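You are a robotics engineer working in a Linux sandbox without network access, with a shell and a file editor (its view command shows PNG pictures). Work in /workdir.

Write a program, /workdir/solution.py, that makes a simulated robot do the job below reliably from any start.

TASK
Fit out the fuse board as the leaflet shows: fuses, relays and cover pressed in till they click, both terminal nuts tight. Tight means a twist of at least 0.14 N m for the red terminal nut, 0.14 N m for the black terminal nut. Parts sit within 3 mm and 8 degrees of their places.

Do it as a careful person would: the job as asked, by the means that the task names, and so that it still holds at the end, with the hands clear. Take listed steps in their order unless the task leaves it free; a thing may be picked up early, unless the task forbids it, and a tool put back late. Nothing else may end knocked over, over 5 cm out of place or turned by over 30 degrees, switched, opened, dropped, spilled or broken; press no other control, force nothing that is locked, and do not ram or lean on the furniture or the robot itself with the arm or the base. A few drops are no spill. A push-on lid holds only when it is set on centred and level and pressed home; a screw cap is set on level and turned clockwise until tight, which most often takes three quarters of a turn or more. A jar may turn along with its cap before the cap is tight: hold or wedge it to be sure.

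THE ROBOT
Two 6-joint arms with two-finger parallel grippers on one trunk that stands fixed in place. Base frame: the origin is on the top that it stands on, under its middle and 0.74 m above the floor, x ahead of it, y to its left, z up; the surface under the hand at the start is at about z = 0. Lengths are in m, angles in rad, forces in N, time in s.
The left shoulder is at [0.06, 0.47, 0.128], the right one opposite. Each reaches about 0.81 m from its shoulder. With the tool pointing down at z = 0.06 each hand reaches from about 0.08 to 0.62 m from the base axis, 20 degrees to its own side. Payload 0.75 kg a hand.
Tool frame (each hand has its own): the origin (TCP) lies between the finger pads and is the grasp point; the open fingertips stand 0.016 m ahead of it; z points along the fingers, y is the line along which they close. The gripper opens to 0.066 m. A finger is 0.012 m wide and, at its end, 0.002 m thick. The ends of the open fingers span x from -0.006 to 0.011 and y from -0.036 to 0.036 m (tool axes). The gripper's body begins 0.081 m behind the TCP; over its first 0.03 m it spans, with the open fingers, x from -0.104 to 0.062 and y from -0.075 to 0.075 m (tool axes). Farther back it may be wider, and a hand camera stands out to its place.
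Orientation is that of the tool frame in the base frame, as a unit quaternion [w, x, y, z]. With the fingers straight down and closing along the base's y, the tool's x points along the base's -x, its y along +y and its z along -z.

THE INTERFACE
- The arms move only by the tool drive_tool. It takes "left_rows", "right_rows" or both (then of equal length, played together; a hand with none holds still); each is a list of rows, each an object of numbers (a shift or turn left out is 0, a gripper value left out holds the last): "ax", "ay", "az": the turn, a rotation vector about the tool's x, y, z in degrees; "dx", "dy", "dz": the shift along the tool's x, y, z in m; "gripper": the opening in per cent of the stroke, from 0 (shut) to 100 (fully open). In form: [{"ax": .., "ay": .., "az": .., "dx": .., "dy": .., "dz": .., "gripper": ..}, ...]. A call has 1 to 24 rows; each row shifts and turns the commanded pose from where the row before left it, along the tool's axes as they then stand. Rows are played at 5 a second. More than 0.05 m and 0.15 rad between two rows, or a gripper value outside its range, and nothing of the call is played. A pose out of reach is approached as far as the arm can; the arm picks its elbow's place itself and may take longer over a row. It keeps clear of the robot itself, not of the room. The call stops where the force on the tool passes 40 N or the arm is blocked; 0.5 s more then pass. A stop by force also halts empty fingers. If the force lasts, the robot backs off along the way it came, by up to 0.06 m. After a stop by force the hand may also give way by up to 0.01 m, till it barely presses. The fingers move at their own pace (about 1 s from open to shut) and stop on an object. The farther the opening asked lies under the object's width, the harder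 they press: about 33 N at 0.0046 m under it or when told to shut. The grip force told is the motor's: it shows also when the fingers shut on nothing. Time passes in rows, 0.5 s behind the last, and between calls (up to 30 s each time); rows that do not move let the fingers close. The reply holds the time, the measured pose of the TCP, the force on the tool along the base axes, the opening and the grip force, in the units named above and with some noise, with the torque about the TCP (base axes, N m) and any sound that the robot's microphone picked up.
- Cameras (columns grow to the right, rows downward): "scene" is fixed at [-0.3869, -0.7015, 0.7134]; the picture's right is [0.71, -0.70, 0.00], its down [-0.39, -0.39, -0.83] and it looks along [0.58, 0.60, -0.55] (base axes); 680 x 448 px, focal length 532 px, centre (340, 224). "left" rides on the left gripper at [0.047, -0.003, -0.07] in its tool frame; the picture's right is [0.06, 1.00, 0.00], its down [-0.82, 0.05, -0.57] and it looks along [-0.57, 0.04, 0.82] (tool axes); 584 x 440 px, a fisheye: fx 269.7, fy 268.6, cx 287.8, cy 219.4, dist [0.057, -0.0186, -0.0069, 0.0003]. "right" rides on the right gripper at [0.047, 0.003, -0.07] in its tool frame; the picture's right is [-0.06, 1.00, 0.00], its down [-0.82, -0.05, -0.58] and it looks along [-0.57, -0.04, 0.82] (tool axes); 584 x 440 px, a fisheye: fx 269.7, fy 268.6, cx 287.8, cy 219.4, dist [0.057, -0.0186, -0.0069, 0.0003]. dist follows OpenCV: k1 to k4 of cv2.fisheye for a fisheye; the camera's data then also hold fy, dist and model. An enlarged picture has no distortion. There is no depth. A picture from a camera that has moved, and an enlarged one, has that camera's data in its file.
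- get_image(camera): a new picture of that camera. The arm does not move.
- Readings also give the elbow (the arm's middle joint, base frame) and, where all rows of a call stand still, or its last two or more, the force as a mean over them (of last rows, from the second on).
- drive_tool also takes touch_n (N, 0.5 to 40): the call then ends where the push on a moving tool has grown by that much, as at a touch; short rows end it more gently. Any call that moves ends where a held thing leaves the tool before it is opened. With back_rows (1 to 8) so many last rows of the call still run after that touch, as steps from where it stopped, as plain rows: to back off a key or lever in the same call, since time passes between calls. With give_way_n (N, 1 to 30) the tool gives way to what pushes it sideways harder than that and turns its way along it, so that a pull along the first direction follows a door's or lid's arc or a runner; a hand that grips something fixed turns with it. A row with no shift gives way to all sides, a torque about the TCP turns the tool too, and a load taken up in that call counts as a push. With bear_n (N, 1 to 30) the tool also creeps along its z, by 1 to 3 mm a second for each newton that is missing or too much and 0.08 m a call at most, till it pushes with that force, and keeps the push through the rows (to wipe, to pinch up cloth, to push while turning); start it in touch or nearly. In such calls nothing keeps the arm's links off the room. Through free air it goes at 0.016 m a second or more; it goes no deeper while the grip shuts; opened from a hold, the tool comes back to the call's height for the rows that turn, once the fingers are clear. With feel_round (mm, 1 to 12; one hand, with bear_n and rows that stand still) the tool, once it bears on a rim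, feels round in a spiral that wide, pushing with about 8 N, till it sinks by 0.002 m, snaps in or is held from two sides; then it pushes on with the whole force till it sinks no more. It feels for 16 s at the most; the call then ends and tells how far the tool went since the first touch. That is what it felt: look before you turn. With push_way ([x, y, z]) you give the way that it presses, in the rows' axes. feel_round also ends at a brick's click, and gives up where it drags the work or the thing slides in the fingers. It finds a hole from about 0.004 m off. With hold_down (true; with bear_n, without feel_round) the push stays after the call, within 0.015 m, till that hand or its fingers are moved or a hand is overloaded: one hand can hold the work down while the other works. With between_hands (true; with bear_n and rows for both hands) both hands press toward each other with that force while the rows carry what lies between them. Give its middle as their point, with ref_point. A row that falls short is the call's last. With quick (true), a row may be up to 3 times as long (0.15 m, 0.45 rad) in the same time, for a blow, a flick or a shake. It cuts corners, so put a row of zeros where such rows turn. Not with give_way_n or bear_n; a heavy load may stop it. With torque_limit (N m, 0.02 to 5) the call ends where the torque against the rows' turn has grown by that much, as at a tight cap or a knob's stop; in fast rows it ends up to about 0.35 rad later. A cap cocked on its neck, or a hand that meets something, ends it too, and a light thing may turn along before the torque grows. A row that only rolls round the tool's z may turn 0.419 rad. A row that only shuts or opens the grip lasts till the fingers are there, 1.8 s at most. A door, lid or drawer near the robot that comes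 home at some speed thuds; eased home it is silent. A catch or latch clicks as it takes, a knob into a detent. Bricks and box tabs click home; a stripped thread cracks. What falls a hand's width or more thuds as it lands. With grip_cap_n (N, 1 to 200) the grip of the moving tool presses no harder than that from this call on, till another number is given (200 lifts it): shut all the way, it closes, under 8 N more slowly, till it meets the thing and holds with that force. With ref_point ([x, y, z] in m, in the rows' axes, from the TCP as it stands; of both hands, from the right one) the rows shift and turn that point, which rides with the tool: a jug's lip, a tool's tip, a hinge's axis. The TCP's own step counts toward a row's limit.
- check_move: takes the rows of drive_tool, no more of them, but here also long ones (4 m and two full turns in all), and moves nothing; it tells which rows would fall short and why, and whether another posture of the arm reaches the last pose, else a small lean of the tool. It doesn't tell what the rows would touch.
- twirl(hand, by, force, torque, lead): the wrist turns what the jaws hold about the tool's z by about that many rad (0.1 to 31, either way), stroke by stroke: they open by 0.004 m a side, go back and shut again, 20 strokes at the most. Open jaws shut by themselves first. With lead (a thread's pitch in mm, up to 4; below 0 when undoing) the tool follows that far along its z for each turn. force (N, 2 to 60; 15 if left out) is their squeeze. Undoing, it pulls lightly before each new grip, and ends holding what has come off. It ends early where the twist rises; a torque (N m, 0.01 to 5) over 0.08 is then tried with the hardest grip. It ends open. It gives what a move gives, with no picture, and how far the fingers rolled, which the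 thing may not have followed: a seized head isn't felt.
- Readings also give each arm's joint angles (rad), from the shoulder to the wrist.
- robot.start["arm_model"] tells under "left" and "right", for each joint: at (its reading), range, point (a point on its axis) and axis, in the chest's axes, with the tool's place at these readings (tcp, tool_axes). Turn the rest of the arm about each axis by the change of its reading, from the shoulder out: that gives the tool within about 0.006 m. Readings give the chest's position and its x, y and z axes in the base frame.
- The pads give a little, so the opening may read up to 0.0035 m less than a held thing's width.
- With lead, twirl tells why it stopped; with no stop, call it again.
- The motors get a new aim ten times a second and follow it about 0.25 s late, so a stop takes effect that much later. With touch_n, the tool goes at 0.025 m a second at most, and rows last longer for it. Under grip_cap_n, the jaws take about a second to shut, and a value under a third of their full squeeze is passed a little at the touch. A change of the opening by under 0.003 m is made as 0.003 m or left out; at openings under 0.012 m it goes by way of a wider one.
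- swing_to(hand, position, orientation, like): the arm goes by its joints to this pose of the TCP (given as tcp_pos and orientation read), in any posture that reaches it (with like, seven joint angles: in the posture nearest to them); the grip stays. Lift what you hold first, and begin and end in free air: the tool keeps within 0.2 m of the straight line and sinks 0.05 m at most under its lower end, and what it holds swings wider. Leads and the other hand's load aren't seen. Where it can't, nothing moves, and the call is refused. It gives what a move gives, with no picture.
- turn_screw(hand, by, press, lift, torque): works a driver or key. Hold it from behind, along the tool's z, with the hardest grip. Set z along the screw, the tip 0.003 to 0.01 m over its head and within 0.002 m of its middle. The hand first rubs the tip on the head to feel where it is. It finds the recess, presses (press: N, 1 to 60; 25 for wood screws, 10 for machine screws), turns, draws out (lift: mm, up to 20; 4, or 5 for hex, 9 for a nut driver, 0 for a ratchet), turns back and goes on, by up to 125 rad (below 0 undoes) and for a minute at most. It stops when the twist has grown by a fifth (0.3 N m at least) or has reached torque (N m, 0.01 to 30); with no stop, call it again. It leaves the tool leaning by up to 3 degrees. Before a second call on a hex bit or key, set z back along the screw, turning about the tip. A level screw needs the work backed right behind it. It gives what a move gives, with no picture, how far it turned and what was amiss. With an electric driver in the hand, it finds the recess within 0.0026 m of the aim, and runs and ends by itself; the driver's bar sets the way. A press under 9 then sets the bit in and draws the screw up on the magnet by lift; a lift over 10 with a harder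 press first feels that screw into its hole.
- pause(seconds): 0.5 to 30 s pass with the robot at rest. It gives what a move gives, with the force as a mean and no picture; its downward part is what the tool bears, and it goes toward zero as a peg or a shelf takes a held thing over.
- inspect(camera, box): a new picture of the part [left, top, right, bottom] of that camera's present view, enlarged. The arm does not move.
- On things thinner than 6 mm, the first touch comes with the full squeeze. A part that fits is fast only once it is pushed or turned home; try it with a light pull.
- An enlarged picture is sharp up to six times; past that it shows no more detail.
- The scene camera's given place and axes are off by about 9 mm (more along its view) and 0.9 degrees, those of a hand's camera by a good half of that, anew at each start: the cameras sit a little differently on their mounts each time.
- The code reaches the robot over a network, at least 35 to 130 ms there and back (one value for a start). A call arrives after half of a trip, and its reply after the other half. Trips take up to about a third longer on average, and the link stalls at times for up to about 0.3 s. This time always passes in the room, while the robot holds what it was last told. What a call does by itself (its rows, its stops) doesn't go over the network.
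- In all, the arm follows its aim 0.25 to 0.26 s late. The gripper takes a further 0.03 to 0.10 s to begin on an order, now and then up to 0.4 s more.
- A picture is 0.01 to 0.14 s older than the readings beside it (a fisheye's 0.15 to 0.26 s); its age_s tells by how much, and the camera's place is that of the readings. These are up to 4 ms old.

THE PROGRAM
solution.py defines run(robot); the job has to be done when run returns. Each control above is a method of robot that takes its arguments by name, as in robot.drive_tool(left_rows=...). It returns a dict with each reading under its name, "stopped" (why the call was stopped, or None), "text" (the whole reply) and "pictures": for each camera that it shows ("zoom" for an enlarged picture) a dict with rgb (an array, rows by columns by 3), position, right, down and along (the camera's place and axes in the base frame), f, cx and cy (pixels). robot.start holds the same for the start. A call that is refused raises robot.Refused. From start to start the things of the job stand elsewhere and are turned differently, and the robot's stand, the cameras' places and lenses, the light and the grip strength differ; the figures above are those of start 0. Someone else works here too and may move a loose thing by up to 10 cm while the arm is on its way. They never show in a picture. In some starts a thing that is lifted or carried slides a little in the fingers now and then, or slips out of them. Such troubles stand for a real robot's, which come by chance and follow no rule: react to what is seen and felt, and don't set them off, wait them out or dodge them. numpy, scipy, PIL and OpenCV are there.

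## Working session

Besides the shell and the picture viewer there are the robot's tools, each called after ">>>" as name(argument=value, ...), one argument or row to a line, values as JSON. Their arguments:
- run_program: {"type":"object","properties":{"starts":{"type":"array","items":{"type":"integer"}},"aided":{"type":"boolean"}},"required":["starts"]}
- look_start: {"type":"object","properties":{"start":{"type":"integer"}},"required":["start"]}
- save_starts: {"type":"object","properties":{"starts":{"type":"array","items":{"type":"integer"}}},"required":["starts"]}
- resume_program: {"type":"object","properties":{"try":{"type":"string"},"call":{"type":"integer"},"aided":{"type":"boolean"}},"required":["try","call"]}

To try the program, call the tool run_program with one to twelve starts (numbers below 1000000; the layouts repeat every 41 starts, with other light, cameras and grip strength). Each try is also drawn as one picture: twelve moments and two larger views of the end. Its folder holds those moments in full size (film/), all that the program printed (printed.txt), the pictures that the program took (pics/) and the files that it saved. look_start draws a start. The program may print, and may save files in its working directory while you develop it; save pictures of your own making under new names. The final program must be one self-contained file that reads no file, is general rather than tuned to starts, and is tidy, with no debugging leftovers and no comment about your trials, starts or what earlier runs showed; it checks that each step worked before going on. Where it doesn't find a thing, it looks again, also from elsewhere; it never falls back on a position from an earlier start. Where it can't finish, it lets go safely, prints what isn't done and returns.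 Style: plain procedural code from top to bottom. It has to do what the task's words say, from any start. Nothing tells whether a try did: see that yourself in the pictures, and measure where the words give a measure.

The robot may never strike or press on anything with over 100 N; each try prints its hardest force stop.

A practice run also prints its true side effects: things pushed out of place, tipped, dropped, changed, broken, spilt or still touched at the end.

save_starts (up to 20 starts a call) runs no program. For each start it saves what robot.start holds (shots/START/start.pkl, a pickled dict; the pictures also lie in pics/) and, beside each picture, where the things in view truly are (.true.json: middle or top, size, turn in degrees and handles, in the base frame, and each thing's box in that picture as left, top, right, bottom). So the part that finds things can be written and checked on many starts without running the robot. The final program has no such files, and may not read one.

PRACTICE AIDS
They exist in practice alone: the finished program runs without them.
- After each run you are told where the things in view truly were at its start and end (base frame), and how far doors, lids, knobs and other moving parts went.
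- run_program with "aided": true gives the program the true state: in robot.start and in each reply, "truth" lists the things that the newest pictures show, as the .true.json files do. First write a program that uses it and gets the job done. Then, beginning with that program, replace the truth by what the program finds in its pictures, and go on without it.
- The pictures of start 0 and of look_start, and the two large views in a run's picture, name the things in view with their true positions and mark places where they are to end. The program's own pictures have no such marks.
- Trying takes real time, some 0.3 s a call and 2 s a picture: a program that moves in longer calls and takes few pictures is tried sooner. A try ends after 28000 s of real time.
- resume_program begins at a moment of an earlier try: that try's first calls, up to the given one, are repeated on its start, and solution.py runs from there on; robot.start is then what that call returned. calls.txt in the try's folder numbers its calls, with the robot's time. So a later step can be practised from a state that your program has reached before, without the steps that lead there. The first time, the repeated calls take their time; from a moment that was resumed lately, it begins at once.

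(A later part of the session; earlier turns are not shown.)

View /workdir/view/a.png

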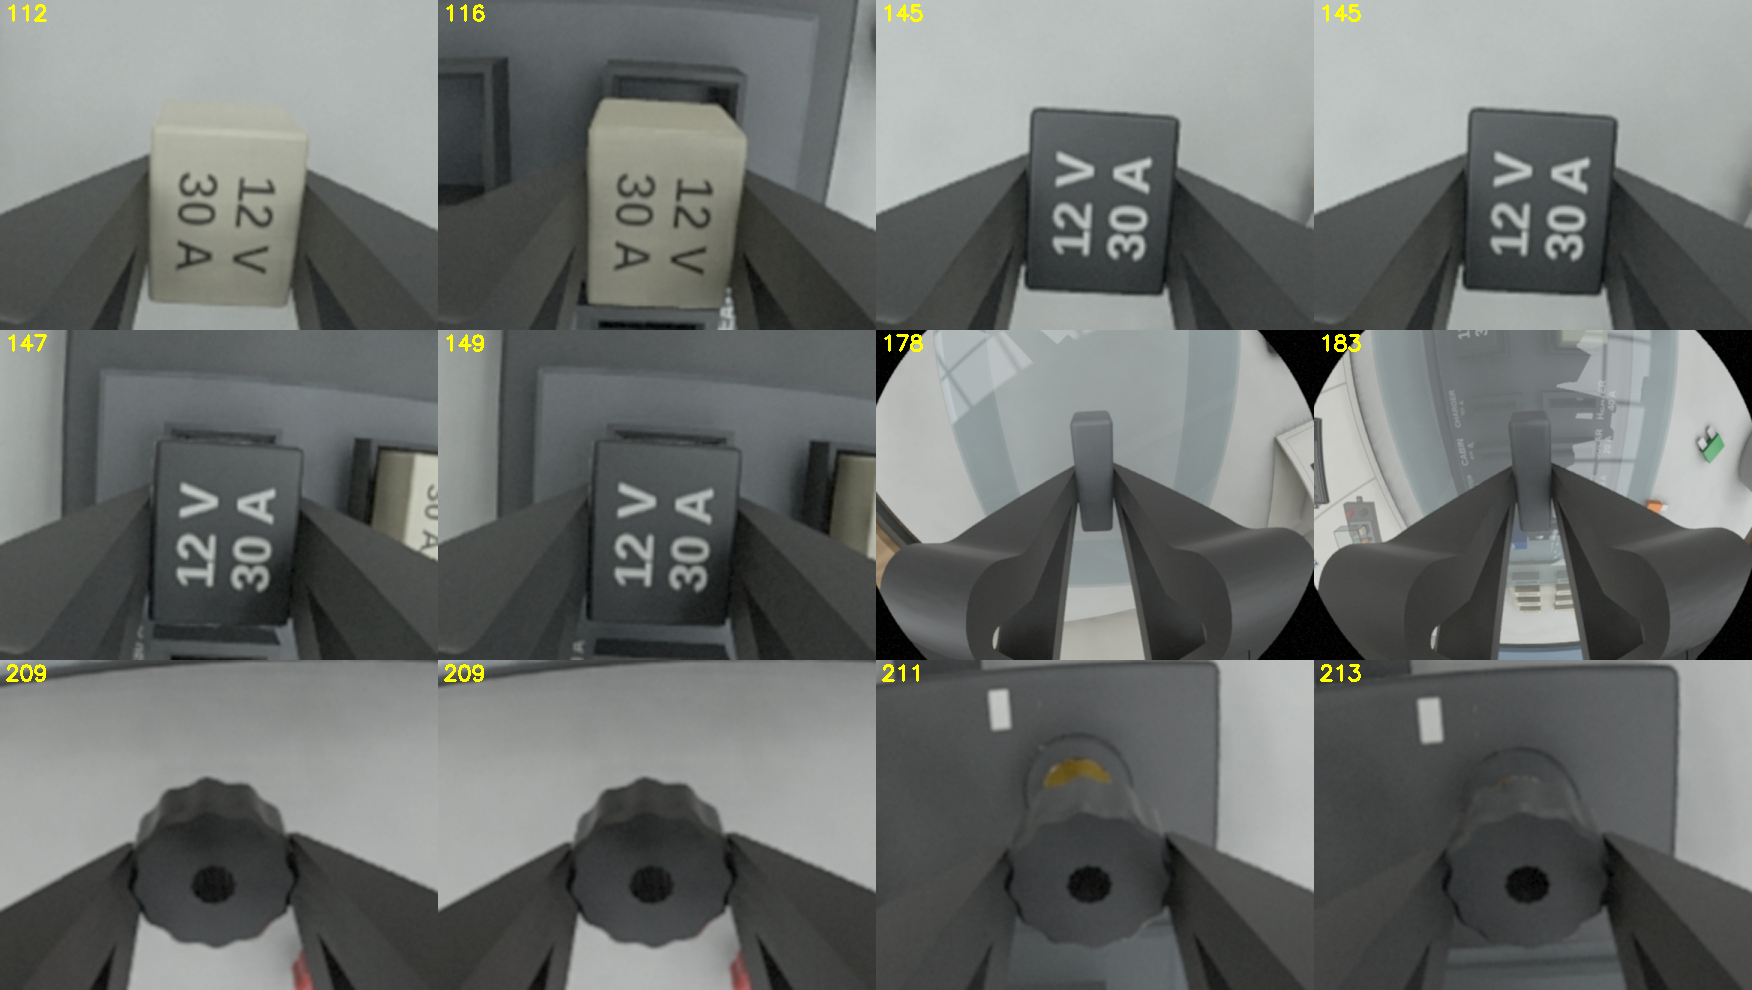

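```bash
cd /workdir && wc -l src/* && cat src/p1_arms.py
```

```text
  265 src/p1_arms.py
  236 src/p2_edges.py
   71 src/p3_things.py
  133 src/p4_space.py
  201 src/p5_survey.py
  306 src/p6_parts.py
  127 src/p7_plan.py
   99 src/p8_hands.py
 1438 total
"""Fits out the fuse board: fuses, relays, terminal nuts and cover, in the leaflet's order.

The arms' readings are calibrated against the board, which is fixed. Each part is found with the
hand cameras, gripped so that it can be turned upright, measured in the fingers and put in.
Poses are 4 x 4 matrices in the base frame; lengths are in metres unless a name says otherwise.
"""
from types import SimpleNamespace as Record

import cv2
import numpy as np
from scipy.spatial.transform import Rotation

MM = 0.001
DEG = np.pi / 180
X, Y, Z = 0, 1, 2


class Setback(Exception):
    """A step did not work; it can be tried again after a new look."""


# ---------------------------------------------------------------- poses

def spin(axis, angle):
    angle = np.asarray(angle, float)
    pose = np.tile(np.eye(4), angle.shape + (1, 1))
    i, j = (axis + 1) % 3, (axis + 2) % 3
    pose[..., i, i] = pose[..., j, j] = np.cos(angle)
    pose[..., j, i], pose[..., i, j] = np.sin(angle), -np.sin(angle)
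    return pose


def shift(x=0.0, y=0.0, z=0.0):
    pose = np.tile(np.eye(4), np.broadcast(x, y, z).shape + (1, 1))
    pose[..., 0, 3], pose[..., 1, 3], pose[..., 2, 3] = x, y, z
    return pose


def on_table(x, y, yaw):
    return shift(x, y) @ spin(Z, yaw)


def from_twist(twist):
    """The pose of a rotation vector followed by a translation."""
    twist = np.asarray(twist, float)
    pose = shift(twist[..., 3], twist[..., 4], twist[..., 5])
    pose[..., :3, :3] = Rotation.from_rotvec(twist[..., :3]).as_matrix()
    return pose


def to_twist(pose):
    return np.concatenate([Rotation.from_matrix(pose[..., :3, :3]).as_rotvec(), pose[..., :3, 3]], -1)


def inverse(pose):
    return np.linalg.inv(pose)


def carry(pose, points):
    return points @ np.swapaxes(pose[..., :3, :3], -1, -2) + pose[..., None, :3, 3]


def length(vectors):
    return np.linalg.norm(vectors, axis=-1)


def unit(vectors):
    return vectors / np.maximum(length(vectors), 1e-12)[..., None]


def apart(first, second):
    """Distance and angle between two poses."""
    twist = to_twist(inverse(first) @ second)
    return length(twist[..., 3:]), length(twist[..., :3])


def grid(*axes):
    return [values.ravel() for values in np.meshgrid(*axes, indexing="ij")]


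# ---------------------------------------------------------------- kinematics

UPPER_ARM, ELBOW_SET, FOREARM, HAND = 0.30594, 0.1974, 0.3, 0.2
JOINT_LOW = np.array([-2.6, -1.6, 0.14, -2.9, 0.3, -2.95])
JOINT_HIGH = np.array([2.6, 1.12, 2.9, 2.9, 2.12, 2.95])
STIFFNESS = np.array([70.0, 290.0, 230.0, 65.0, 105.0, 30.0])
FRICTION = np.array([2.2, 6.5, 6.3, 2.0, 1.8, 1.0]) * 1e-3
STROKE = 0.066

# An arm's errors: joint offsets, sag under gravity, the camera's mount and the arm's foot.
OFFSETS, SAG, MOUNT, FOOT = slice(0, 6), slice(6, 10), slice(10, 16), slice(16, 22)
ERROR_SPREAD = np.r_[[0.035] * 6, 0.002, 0.003, 0.01, 0.01, [0.008] * 3, 0.004, 0.004, 0.006,
                     [0.003] * 3, 0.003, 0.003, 0.001]
NO_ERRORS = np.zeros(22)


def droop(joints, errors):
    """How far each joint truly is from its reading."""
    _, shoulder, elbow, roll, pitch, _ = np.moveaxis(joints, -1, 0)
    slope = shoulder + elbow
    hand = np.cos(pitch) * np.sin(slope) + np.sin(pitch) * np.cos(roll) * np.cos(slope)
    on_elbow = 3.2 * np.sin(slope) + 0.5 * hand
    loads = [6.0 * np.sin(shoulder + ELBOW_SET) + on_elbow - 4.0, on_elbow - 3.0,
             -0.5 * np.sin(slope) * np.sin(pitch) * np.sin(roll),
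             0.5 * (np.cos(slope) * np.sin(pitch) + np.sin(slope) * np.cos(pitch) * np.cos(roll))]
    result = np.zeros_like(joints) + errors[OFFSETS]
    result[..., 1:5] += np.stack(loads, -1) * errors[SAG]
    return result


def link_poses(arm, joints, errors=None):
    """Upper arm, forearm and tool at these joint readings."""
    errors = arm.errors if errors is None else errors
    angles = np.moveaxis(joints + droop(joints, errors), -1, 0)
    upper = arm.shoulder @ from_twist(errors[FOOT]) @ spin(Z, angles[0]) @ spin(Y, angles[1] + ELBOW_SET)
    fore = upper @ shift(z=UPPER_ARM) @ spin(Y, angles[2] - ELBOW_SET)
    tool = fore @ shift(z=FOREARM) @ spin(Z, angles[3]) @ spin(Y, angles[4]) @ spin(Z, angles[5]) @ shift(z=HAND)
    return upper, fore, tool


def tool_pose(arm, joints=None, errors=None):
    return link_poses(arm, arm.joints if joints is None else joints, errors)[2]


def solve_joints(arm, tool, errors=None):
    """The joint readings that bring the tool to a pose; NaN where it is out of reach."""
    errors = arm.errors if errors is None else errors
    wrist = inverse(arm.shoulder @ from_twist(errors[FOOT])) @ tool @ shift(z=-HAND)
    x, y, z = np.moveaxis(wrist[..., :3, 3], -1, 0)
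    span, lean, waist = length(wrist[..., :3, 3]), np.arctan2(np.hypot(x, y), z), np.arctan2(y, x)
    with np.errstate(invalid="ignore"):
        upper = lean - np.arccos((UPPER_ARM ** 2 + span ** 2 - FOREARM ** 2) / (2 * UPPER_ARM * span))
        fore = lean + np.arccos((FOREARM ** 2 + span ** 2 - UPPER_ARM ** 2) / (2 * FOREARM * span))
    rest = spin(Y, -fore) @ spin(Z, -waist) @ wrist
    angles = np.stack([waist, upper - ELBOW_SET, fore - upper + ELBOW_SET,
                       np.arctan2(rest[..., 1, 2], rest[..., 0, 2]), np.arccos(np.clip(rest[..., 2, 2], -1, 1)),
                       np.arctan2(rest[..., 2, 1], -rest[..., 2, 0])], -1)
    return angles - droop(angles - errors[OFFSETS], errors)


def joint_room(joints):
    """The distance from the nearest joint limit; negative where there is no solution."""
    return np.nan_to_num(np.minimum(joints - JOINT_LOW, JOINT_HIGH - joints).min(-1), nan=-1.0)


def push_lead(arm, joints, force):
    """How far the soft joints must be led for the tool to push with this force."""
    moved = tool_pose(arm, joints + 1e-5 * np.eye(6))[:, :3, 3] - tool_pose(arm, joints)[:3, 3]
    return moved @ force / 1e-5 / STIFFNESS


# ---------------------------------------------------------------- motion

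def camera_frame(picture):
    pose = shift(*picture["position"])
    axes = np.array([picture["right"], picture["down"], picture["along"]]).T
    pose[:3, :3] = Rotation.from_matrix(axes).as_matrix()
    return pose


def take_readings(arm, reply):
    w, x, y, z = reply[arm.name + "_orientation"]
    tool = shift(*reply[arm.name + "_tcp_pos"])
    tool[:3, :3] = Rotation.from_quat([x, y, z, w]).as_matrix()
    arm.joints = solve_joints(arm, tool, NO_ERRORS)
    arm.width = reply[arm.name + "_grip_width"]
    arm.force = np.array(reply[arm.name + "_wrist_force"])
    arm.stopped = reply["stopped"]
    arm.heard += " " + str(reply.get("heard", ""))


def make_arm(robot, name, side):
    arm = Record(robot=robot, name=name, side=side, shoulder=shift(0.06, 0.47 * side, 0.128),
                 rest=np.array([-0.12 * side, -0.75, 1.75, 0, 1.5, 0]), errors=NO_ERRORS.copy(),
                 held=None, in_hand=None, heard="")
    take_readings(arm, robot.start)
    arm.aim = arm.joints
    arm.mount = inverse(tool_pose(arm)) @ camera_frame(robot.start["pictures"][name])
    return arm


def rows_through(arm, aims, pace):
    """Rows that take the commanded pose from the arm's aim through these joint values."""
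    rows = []
    for start, end in zip([arm.aim, *aims], aims):
        count = 1
        while True:
            poses = tool_pose(arm, np.linspace(start, end, count + 1), NO_ERRORS)
            steps = to_twist(inverse(poses[:-1]) @ poses[1:])
            excess = max(length(steps[:, 3:]).max() / (0.047 * pace), length(steps[:, :3]).max() / 0.145,
                         np.abs(end - start).max() / count / 0.16)
            if excess <= 1:
                break
            count = max(count + 1, int(count * excess))
        for step in steps:
            rows.append(dict(zip(("ax", "ay", "az", "dx", "dy", "dz"), map(float, np.r_[step[:3] / DEG, step[3:]]))))
    return rows


def drive(arm, aims, opening=None, pace=1.0, **options):
    """Command a list of joint values. Tells whether the arm got through without a stop."""
    rows = rows_through(arm, aims, pace)
    if opening is not None:
        rows[0]["gripper"] = float(np.clip(100 * opening / STROKE, 0, 100))
    for first in range(0, len(rows), 24):
        take_readings(arm, arm.robot.drive_tool(**{arm.name + "_rows": rows[first:first + 24]}, **options))
        if arm.stopped:
            arm.aim = arm.joints
            return False
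    arm.aim = aims[-1]
    return True


def led_aims(arm, path):
    """The commands that take the joints along a path against their friction."""
    pull, aims = np.zeros(6), []
    for joints, step in zip(path, np.diff([arm.joints, *path], axis=0)):
        pull = np.clip(pull + step / 0.0015, -1, 1)
        load = 6.0 * np.sin(joints[1] + ELBOW_SET) + 3.2 * np.sin(joints[1] + joints[2])
        aims.append(joints + pull * (FRICTION + 0.001 * abs(load) * np.eye(6)[1]))
    return aims


def follow(arm, path, opening=None, pace=1.0, in_air=True):
    """Run along joint readings and come to rest at the last, with the friction's lead taken off.

    The commanded pose drifts, so in free air the readings tell where it has got to.
    """
    aims = led_aims(arm, path)
    last_step = aims[-1] - (aims[-2] if len(aims) > 1 else arm.aim)
    if np.abs(last_step).max() > 0.06:
        aims.insert(-1, aims[-1] - last_step * 0.03 / np.abs(last_step).max())
    if not drive(arm, aims + [aims[-1], path[-1]], opening, pace):
        raise Setback(f"the {arm.name} arm was stopped: {arm.stopped}")
    if in_air:
        arm.aim = arm.joints + np.clip(0.2 * (path[-1] - arm.joints), -FRICTION / 2, FRICTION / 2)


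def straight(arm, goal, start=None, step=0.012):
    """Joint readings along the straight way of the tool to a pose."""
    start = tool_pose(arm) if start is None else start
    twist = to_twist(inverse(start) @ goal)
    count = int(max(length(twist[3:]) / step, length(twist[:3]) / 0.1)) + 1
    return solve_joints(arm, start @ from_twist(np.arange(1, count + 1)[:, None] / count * twist))


def glide(arm, goal, opening=None, tolerance=None):
    """Move the tool straight to a pose nearby and, if asked, correct its place to within a tolerance."""
    for _ in range(4):
        path = straight(arm, goal)
        if joint_room(path).min() < -0.07:
            raise Setback(f"the {arm.name} arm cannot reach there")
        follow(arm, path, opening)
        tool = tool_pose(arm)
        distance, angle = apart(tool, goal)
        if tolerance is None or distance < tolerance:
            return
        if angle < 0.6 * DEG:
            goal = shift(*(goal - tool)[:3, 3]) @ tool


def set_fingers(arm, opening, squeeze=200):
    reply = arm.robot.drive_tool(**{arm.name + "_rows": [{"gripper": float(100 * opening / STROKE)}]},
                                 grip_cap_n=squeeze)
    take_readings(arm, reply)
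```

```bash
cd /workdir && cat src/p2_edges.py src/p3_things.py
```

```text
# ---------------------------------------------------------------- cameras

def project(lens, points):
    """Pixels of points given in the fisheye camera's frame."""
    radius = np.maximum(np.hypot(points[..., 0], points[..., 1]), 1e-9)
    angle = np.minimum(np.arctan2(radius, points[..., 2]), 1.45)
    scale = angle * np.polyval(lens.bend, angle ** 2) / radius
    return lens.centre + lens.focal * points[..., :2] * scale[..., None]


def sight_rays(lens, pixels):
    flat = (pixels - lens.centre) / lens.focal
    angle = radius = np.maximum(length(flat), 1e-9)
    for _ in range(8):
        angle = np.minimum(radius / np.polyval(lens.bend, angle ** 2), 1.45)
    return np.concatenate([flat * (np.sin(angle) / radius)[..., None], np.cos(angle)[..., None]], -1)


def camera_pose(arm, joints, errors=None):
    errors = arm.errors if errors is None else errors
    return tool_pose(arm, joints, errors) @ arm.mount @ from_twist(errors[MOUNT])


def pixels_of(view, points):
    return project(view.lens, carry(inverse(view.pose), points))


def point_at_height(view, pixels, height):
    rays = sight_rays(view.lens, np.asarray(pixels, float)) @ view.pose[:3, :3].T
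    return view.pose[:3, 3] + rays * ((height - view.pose[2, 3]) / np.minimum(rays[..., 2:], -1e-3))


def sample(image, pixels):
    pixels = np.asarray(pixels, np.float32)
    values = cv2.remap(image, pixels.reshape(len(pixels), -1, 2), None, cv2.INTER_LINEAR)
    return values.reshape(pixels.shape[:-1] + image.shape[2:])


def blur(image, sigma):
    return cv2.GaussianBlur(image, (0, 0), sigma)


def grown(mask, pixels):
    return cv2.dilate(mask.astype(np.uint8), cv2.getStructuringElement(cv2.MORPH_ELLIPSE, (2 * pixels + 1,) * 2)) > 0


def paint_hull(mask, pixels, value, grow=0):
    hull = cv2.convexHull(np.round(pixels).astype(np.int32))
    cv2.fillConvexPoly(mask, hull, value)
    if grow:
        cv2.polylines(mask, [hull], True, value, 2 * grow)


def finger_points(width, depths, across):
    """For each finger, points on its inner and outer side at these depths behind its tip, in the tool frame."""
    depth, share, outer = grid(depths, across, [0, 1])
    x = (1 - share) * (-0.6 * MM - 0.38 * depth) + share * (9.7 * MM + 0.2 * depth)
    y = width / 2 + np.where(outer, 1.5 * MM + 0.44 * depth, 0.1 * np.maximum(depth - 0.012, 0))
    return [np.stack([x, sign * y, 16.3 * MM - depth], -1) for sign in (-1, 1)]


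def make_view(arm, picture):
    lens = Record(focal=np.array([picture["f"], picture["fy"]]), centre=np.array([picture["cx"], picture["cy"]]),
                  bend=np.r_[picture["dist"][::-1], 1.0])
    rgb = picture["rgb"].astype(np.float32)
    joints = solve_joints(arm, camera_frame(picture) @ inverse(arm.mount), NO_ERRORS)
    view = Record(arm=arm, joints=joints, width=arm.width, lens=lens, rgb=rgb,
                  grey=blur(np.log(rgb.mean(2) + 12), 0.7))
    place_view(view)
    return view


def place_view(view):
    """Work out, with the present calibration, where a view was taken and what the fingers hide."""
    view.pose = camera_pose(view.arm, view.joints)
    view.free = np.zeros(view.grey.shape, np.float32)
    cv2.circle(view.free, tuple(int(c) for c in view.lens.centre), 298, 1, -1)
    tool = tool_pose(view.arm, view.joints)
    for points, side in zip(finger_points(view.width, np.arange(0, 0.08, 0.005), [0, 0.5, 1]), (-1, 1)):
        knuckle = np.stack(grid([0.0, 0.028], side * (view.width / 2 + np.array([0.015, 0.06])), [-0.03, -0.06]), -1)
        for hull in (points, np.vstack([points[-48:], knuckle])):
            paint_hull(view.free, pixels_of(view, carry(tool, hull)), 0, 2)


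def look(arm):
    return make_view(arm, arm.robot.get_image(camera=arm.name)["pictures"][arm.name])


# ---------------------------------------------------------------- edge models
# A model lists points on edges, with the two faces that meet there and the way the picture
# changes across the edge (1 rising, -1 falling, 0 not used) as an outline and as a crease.

def edge_samples(start, end, first, second, signs, step):
    count = max(1, int(length(end - start) / step))
    return [[*(start + (end - start) * (k + 0.5) / count), *unit(end - start), *first, *second, *signs]
            for k in range(count)]


def prism_edges(corners_mm, bottom_mm, top_mm, top=(1, 0), bottom=(1, 0), sides=(1, 0), step_mm=4):
    corners = np.c_[corners_mm, np.zeros(len(corners_mm))] * MM
    following = np.roll(corners, -1, 0)
    normals = np.cross(unit(following - corners), [0, 0, 1])
    up, samples = np.array([0, 0, 1.0]), []
    low, high = up * bottom_mm * MM, up * top_mm * MM
    for start, end, normal, before in zip(corners, following, normals, np.roll(normals, 1, 0)):
        samples += edge_samples(start + high, end + high, up, normal, top, step_mm * MM)
        samples += edge_samples(start + low, end + low, normal, -up, bottom, step_mm * MM)
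        samples += edge_samples(start + low, start + high, before, normal, sides, step_mm * MM)
    samples = np.array(samples)
    return samples[samples[:, 12:].any(1)]


def box(x, y, half_x, half_y, bottom, top):
    """Lowest and highest corner of a box given in millimetres."""
    return np.array([[x - half_x, y - half_y, bottom], [x + half_x, y + half_y, top]]) * MM


def box_corners(solid):
    return np.stack(grid(*solid.T), -1)


def box_edges(solid, **signs):
    (x0, y0, z0), (x1, y1, z1) = solid / MM
    return prism_edges([(x0, y0), (x1, y0), (x1, y1), (x0, y1)], z0, z1, **signs)


def circle(x, y, radius, count=24):
    angles = np.arange(count) * 2 * np.pi / count
    return np.c_[x + radius * np.cos(angles), y + radius * np.sin(angles)]


def make_model(edges, solids=(), rounding=0.0):
    return Record(edges=np.vstack(edges), solids=np.reshape(solids, (-1, 2, 3)), rounding=rounding)


def finger_model(width):
    """The outlines of both fingers as their hand's camera sees them."""
    lines = [([-0.3, -0.2, 16.3], [-17.2, 4.7, -28.7], [-0.5, -1, 0], 2.5), ([0.7, 0, 16.3], [8.4, 0, 16.3], [0, -1, 0], 1.2),
             ([9.42, 0, 16.3], [15.85, 14.35, -15.7], [1, 1, 0], 2.0)]
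    samples = []
    for mirror in ([1, -1, 1], [1, 1, 1]):
        for start, end, outward, step in lines:
            start, end = (np.array([start, end]) * MM + [0, width / 2, 0]) * mirror
            out = unit(np.cross(end - start, [0.047, 0, -0.069] - start))
            out *= np.sign(out @ np.multiply(outward, mirror))
            toward = np.cross(out, unit(end - start))
            toward *= np.sign(toward @ ([0.047, 0, -0.069] - start))
            samples += edge_samples(start, end, unit(out + toward), unit(out - toward), (1, 0), step * MM)
    return make_model([samples])


def hidden_by(solids, points, eye):
    toward = unit(eye - points) + 1e-9
    crossings = (solids[None] - (points + toward * 1.2 * MM)[:, None, None]) / toward[:, None, None]
    return (crossings.max(2).min(2) > np.maximum(crossings.min(2).max(2), 0)).any(1)


def visible_edges(model, pose, view, free):
    """The edge points in sight: pixels, directions across them, their signs, and how they move with the pose."""
    seen = inverse(view.pose) @ pose
    eye = inverse(seen)[:3, 3]
    points, along, first, second, signs = np.split(model.edges, [3, 6, 9, 12], 1)
    facing = [(unit(eye - points) * face).sum(1) for face in (first, second)]
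    outline = (facing[0] > 0) != (facing[1] > 0)
    sign = np.where(outline, signs[:, 0], signs[:, 1] * (np.minimum(*facing) > 0.25))
    pixels = project(view.lens, carry(seen, points))
    keep = (sign != 0) & (sample(free, pixels) > 0.99) & (pixels > 4).all(1) & (pixels < np.array(free.shape[::-1]) - 5).all(1)
    keep[keep] = ~hidden_by(model.solids, points[keep], eye)
    away = np.where(outline[:, None], second + first, second - first)[keep]
    points, pixels = points[keep], pixels[keep]
    motion = np.stack([project(view.lens, carry(seen, points + 1e-6 * e)) - pixels for e in np.eye(3)], -1) / 1e-6
    across = unit(np.einsum("nij,nj->ni", motion, along[keep]))[:, ::-1] * [1, -1]
    across *= np.sign(np.einsum("ni,nij,nj->n", across, motion, away))[:, None]
    slope = np.einsum("ni,nij->nj", across, motion)
    pixels = pixels + across * (model.rounding * outline[keep] * length(slope))[:, None]
    return Record(pixels=pixels, across=across, sign=sign[keep], outline=outline[keep],
                  slopes=np.c_[np.cross(points, slope), slope])


def edge_offsets(image, edges, reach, faintest):
    """How far the picture's edge lies from each edge point, in pixels; NaN where there is none."""
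    if len(edges.pixels) == 0:
        return np.zeros(0)
    steps = np.arange(-reach - 1, reach + 1.1, 0.5)
    line = edges.pixels[:, None] + steps[:, None] * edges.across[:, None]
    along = edges.across[:, None, ::-1] * [1, -1]
    profile = sum(sample(image, line + k * along) for k in (-1.2, 0, 1.2)) / 3
    rise = profile[:, 2:] - profile[:, :-2]
    rise = length(rise) if rise.ndim == 3 else rise * edges.sign[:, None]
    peak = (rise[:, 1:-1] >= rise[:, :-2]) & (rise[:, 1:-1] > rise[:, 2:]) & (rise[:, 1:-1] > faintest)
    merit = peak * np.sqrt(np.abs(rise[:, 1:-1])) * np.exp(-(steps[2:-2] / reach) ** 2)
    rows, best = np.arange(len(rise)), merit.argmax(1)
    left, middle, right = (rise[rows, best + k] for k in range(3))
    offsets = steps[best + 2] + 0.25 * (left - right) / np.minimum(left - 2 * middle + right, -1e-9)
    return np.where(peak.any(1), offsets, np.nan)


def fit_edges(model, pose, shots, reaches, spread, faintest=0.03, axes=None):
    """Fit a model to (view, image, free mask) shots. spread: how far the pose may go, as a twist in some pose's axes."""
    turn = np.eye(6) if axes is None else np.kron(np.eye(2), (inverse(axes) @ pose)[:3, :3])
    start, prior = pose, turn.T / np.square(spread) @ turn
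    for reach in reaches:
        found = [visible_edges(model, pose, view, free) for view, _, free in shots]
        offsets = np.concatenate([edge_offsets(shot[1], edges, reach, faintest) for shot, edges in zip(shots, found)])
        slopes = np.vstack([edges.slopes for edges in found])[np.isfinite(offsets)]
        total, offsets = len(offsets), offsets[np.isfinite(offsets)]
        gone, step = to_twist(inverse(start) @ pose), np.zeros(6)
        for _ in range(4):
            weights = 1 / (1 + ((offsets - slopes @ step) / max(0.5, reach / 4)) ** 2) / (0.3 + reach / 4) ** 2
            knowledge = slopes.T * weights @ slopes
            step = np.linalg.solve(knowledge + prior, slopes.T * weights @ offsets - prior @ gone)
        pose = pose @ from_twist(step)
    matched = int((np.abs(offsets - slopes @ step) < 0.7).sum())
    return Record(pose=pose, knowledge=knowledge, matched=matched, share=matched / max(total, 1))


def search_edges(model, guesses, shot, reach, count=3):
    """Slide each guessed pose over the picture; return the few poses whose edges then lie best."""
    view, image, free = shot
    soft = blur(image, 2.0)
    gradients = [cv2.Sobel(soft, -1, *order) / 8 * free for order in ((1, 0), (0, 1))]
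    moves = np.stack(grid(*[np.arange(-reach, reach + 1, 2.0)] * 2), -1)
    results = []
    for guess in guesses:
        edges = visible_edges(model, guess, view, np.ones_like(free))
        some = slice(None, None, len(edges.pixels) // 120 + 1)
        spots, across = edges.pixels[some] + moves[:, None], (edges.across * edges.sign[:, None])[some]
        if len(across):
            rise = sample(gradients[0], spots) * across[:, 0] + sample(gradients[1], spots) * across[:, 1]
            scores = np.clip(rise, -0.06, 0.06).mean(1)
            before, after = sight_rays(view.lens, edges.pixels.mean(0) + np.array([[0, 0], moves[scores.argmax()]]))
            turn = from_twist(np.r_[np.cross(before, after), 0, 0, 0])
            results.append((scores.max(), view.pose @ turn @ inverse(view.pose) @ guess))
    return [pose for _, pose in sorted(results, key=lambda result: -result[0])[:count]]


# ---------------------------------------------------------------- the things of the job
# The board's frame has its origin on the table under the board's middle, x toward the studs
# and y toward the back row. Sizes are in millimetres.

SLOTS = [(-106 + 33 * column, row) for row in (24, -24) for column in range(4)]
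SOCKETS = [(40, -26), (40, 26)]
STUDS = [(110, -36), (110, 36)]
BOARD_BASE = box(0, 0, 139.6, 71.5, 0, 17.9)
BOARD_TABS = [box(side * 150.7, 0, 11.1, 11.9, 0, 3.9) for side in (-1, 1)]
HOUSINGS = ([box(x, y, 6.58, 17.9, 26, 38.45) for x, y in SLOTS]
            + [box(x, y, 17.55, 14.6, 26, 41.4) for x, y in SOCKETS])
BOARD = make_model(
    [box_edges(solid, bottom=(0, 0), sides=(0, 0), step_mm=5) for solid in [BOARD_BASE, *BOARD_TABS]]
    + [box_edges(solid, top=(1, -1), sides=(0, 0), step_mm=3.2) for solid in HOUSINGS]
    + [box_edges(solid, top=(-1, crease), bottom=(0, 0), sides=(0, 0), step_mm=step) for solid, crease, step in
       [(box(-28, 0, 100, 60, 20, 24), 0, 5), (box(131.7, -18.1, 5, 2.5, 17, 17.9), -1, 2.5)]]
    + [prism_edges(circle(*stud, radius), 20, top, top=(-1, crease), bottom=(0, 0), sides=(0, 0))
       for stud, radius, top, crease in [(STUDS[0], 8.05, 29.4, -1), (STUDS[1], 13.1, 26.9, 0)]],
    [BOARD_BASE, *HOUSINGS])
BOARD_OUTLINE = make_model([box_edges(BOARD_BASE, step_mm=5)] + [box_edges(solid, step_mm=12) for solid in HOUSINGS],
                           BOARD.solids)
BOARD_SOLIDS = ([box(0, 0, 140, 72, 0, 20), box(-28, 0, 100, 60, 0, 26), box(0, 0, 162, 12, 0, 4.5), *HOUSINGS]
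                + [box(0, 0, 155, 4, 0, 7)] + [box(x, y, half, half, 0, top) for x, y in STUDS for half, top in ((13, 29.5), (3, 43))])
RACK_SOLIDS = [box(-280, -10, 75, 60, 0, 6)] + [box(x, y, 6.6, 17.9, 0, 19) for x, y in
                                                zip(*grid(-332.5 + 35 * np.arange(4), [20.5, -40.5]))]

# The leaflet's frame has its origin under the sheet's middle and y pointing away from the reader.
LEAFLET_SHEET = shift(y=-0.0965) @ spin(X, 63.2 * DEG)
LEAFLET_FACE = box(0, 150, 215, 152, 0, 0)
LEAFLET_SOLID = box(0, 150, 215, 155, -150, 2)


def rectangle(half_x, half_y):
    return np.array([(-half_x, -half_y), (half_x, -half_y), (half_x, half_y), (-half_x, half_y)])


def make_kind(name, core, half_height, rounding, legs, **more):
    """A kind of part, in a frame at the middle of the body that is gripped, with z up as it sits on the board.

    core and half_height: the body without its rounded edges; legs: boxes for the rest of the part.
    rest: its pose on the table; ends: the turns that leave its body looking the same;
    entry: how far above its seat it meets the board.
    """
    hull = np.vstack([np.c_[core, np.full(len(core), z)] for z in (-half_height, half_height)]) * MM
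    half = hull.max(0) + rounding * MM
    solids = [np.array([-half, half]), *legs]
    skin = [np.stack(grid(*[np.linspace(low, high, int((high - low) / 0.02) + 2) for low, high in solid.T]), -1) for solid in solids]
    lying = [shift(z=half[0]) @ spin(Y, 90 * DEG)] if name in ("relay", "terminal nut") else []
    return Record(name=name, rests=[more["rest"], *lying], half=half, hull=hull, solids=solids, skin=np.vstack(skin), **more,
                  model=make_model([prism_edges(core, -half_height, half_height, step_mm=1.5)], (), rounding * MM),
                  legs=make_model([box_edges(leg, step_mm=1.5) for leg in legs], solids[:1]))


FUSE = make_kind("fuse", rectangle(3.2, 13.2), 9.2, 1.3, [box(0, y, 0.4, 4, -23.5, -10.5) for y in (-8, 8)],
                 rest=shift(z=4.5 * MM) @ spin(Y, 90 * DEG), ends=spin(Y, np.arange(2) * np.pi), entry=12.5 * MM)
RELAY = make_kind("relay", rectangle(13.2, 10.2), 12.2, 0.8, [box(0, 0, 10.7, 9.3, -23, -13)],
                  rest=shift(z=23 * MM), ends=spin(Y, np.arange(4) * np.pi / 2), entry=15.5 * MM)
NUT = make_kind("terminal nut", circle(0, 0, 11.1), 5.3, 0.7, [box(0, 0, 7, 7, -10, -6)],
                rest=shift(z=10 * MM), ends=spin(Y, np.arange(2) * np.pi), entry=13.1 * MM)
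COVER = make_kind("cover", rectangle(23.5, 5.5), 6.5, 1.5, [box(0, 0, 103.5, 63.5, -57, -8)],
                  rest=shift(z=57 * MM), ends=spin(Y, np.zeros(1)), entry=6 * MM)
COVER.model = make_model([box_edges(COVER.solids[1], step_mm=3)])

# What the leaflet asks for, in its order: colour, kind and seat on the board.
FUSE_COLOURS = ["blue", "red", "orange", "green", "yellow", "green", "yellow", "orange"]
STEPS = ([(colour, FUSE, (*slot, 49.2)) for colour, slot in zip(FUSE_COLOURS, SLOTS)]
         + [(colour, RELAY, (*socket, 49)) for colour, socket in zip(("cream", "black"), SOCKETS)]
         + [(colour, NUT, (*stud, 39.4)) for colour, stud in zip(("black", "red"), STUDS)]
         + [("clear", COVER, (-28, 0, 77))])
```

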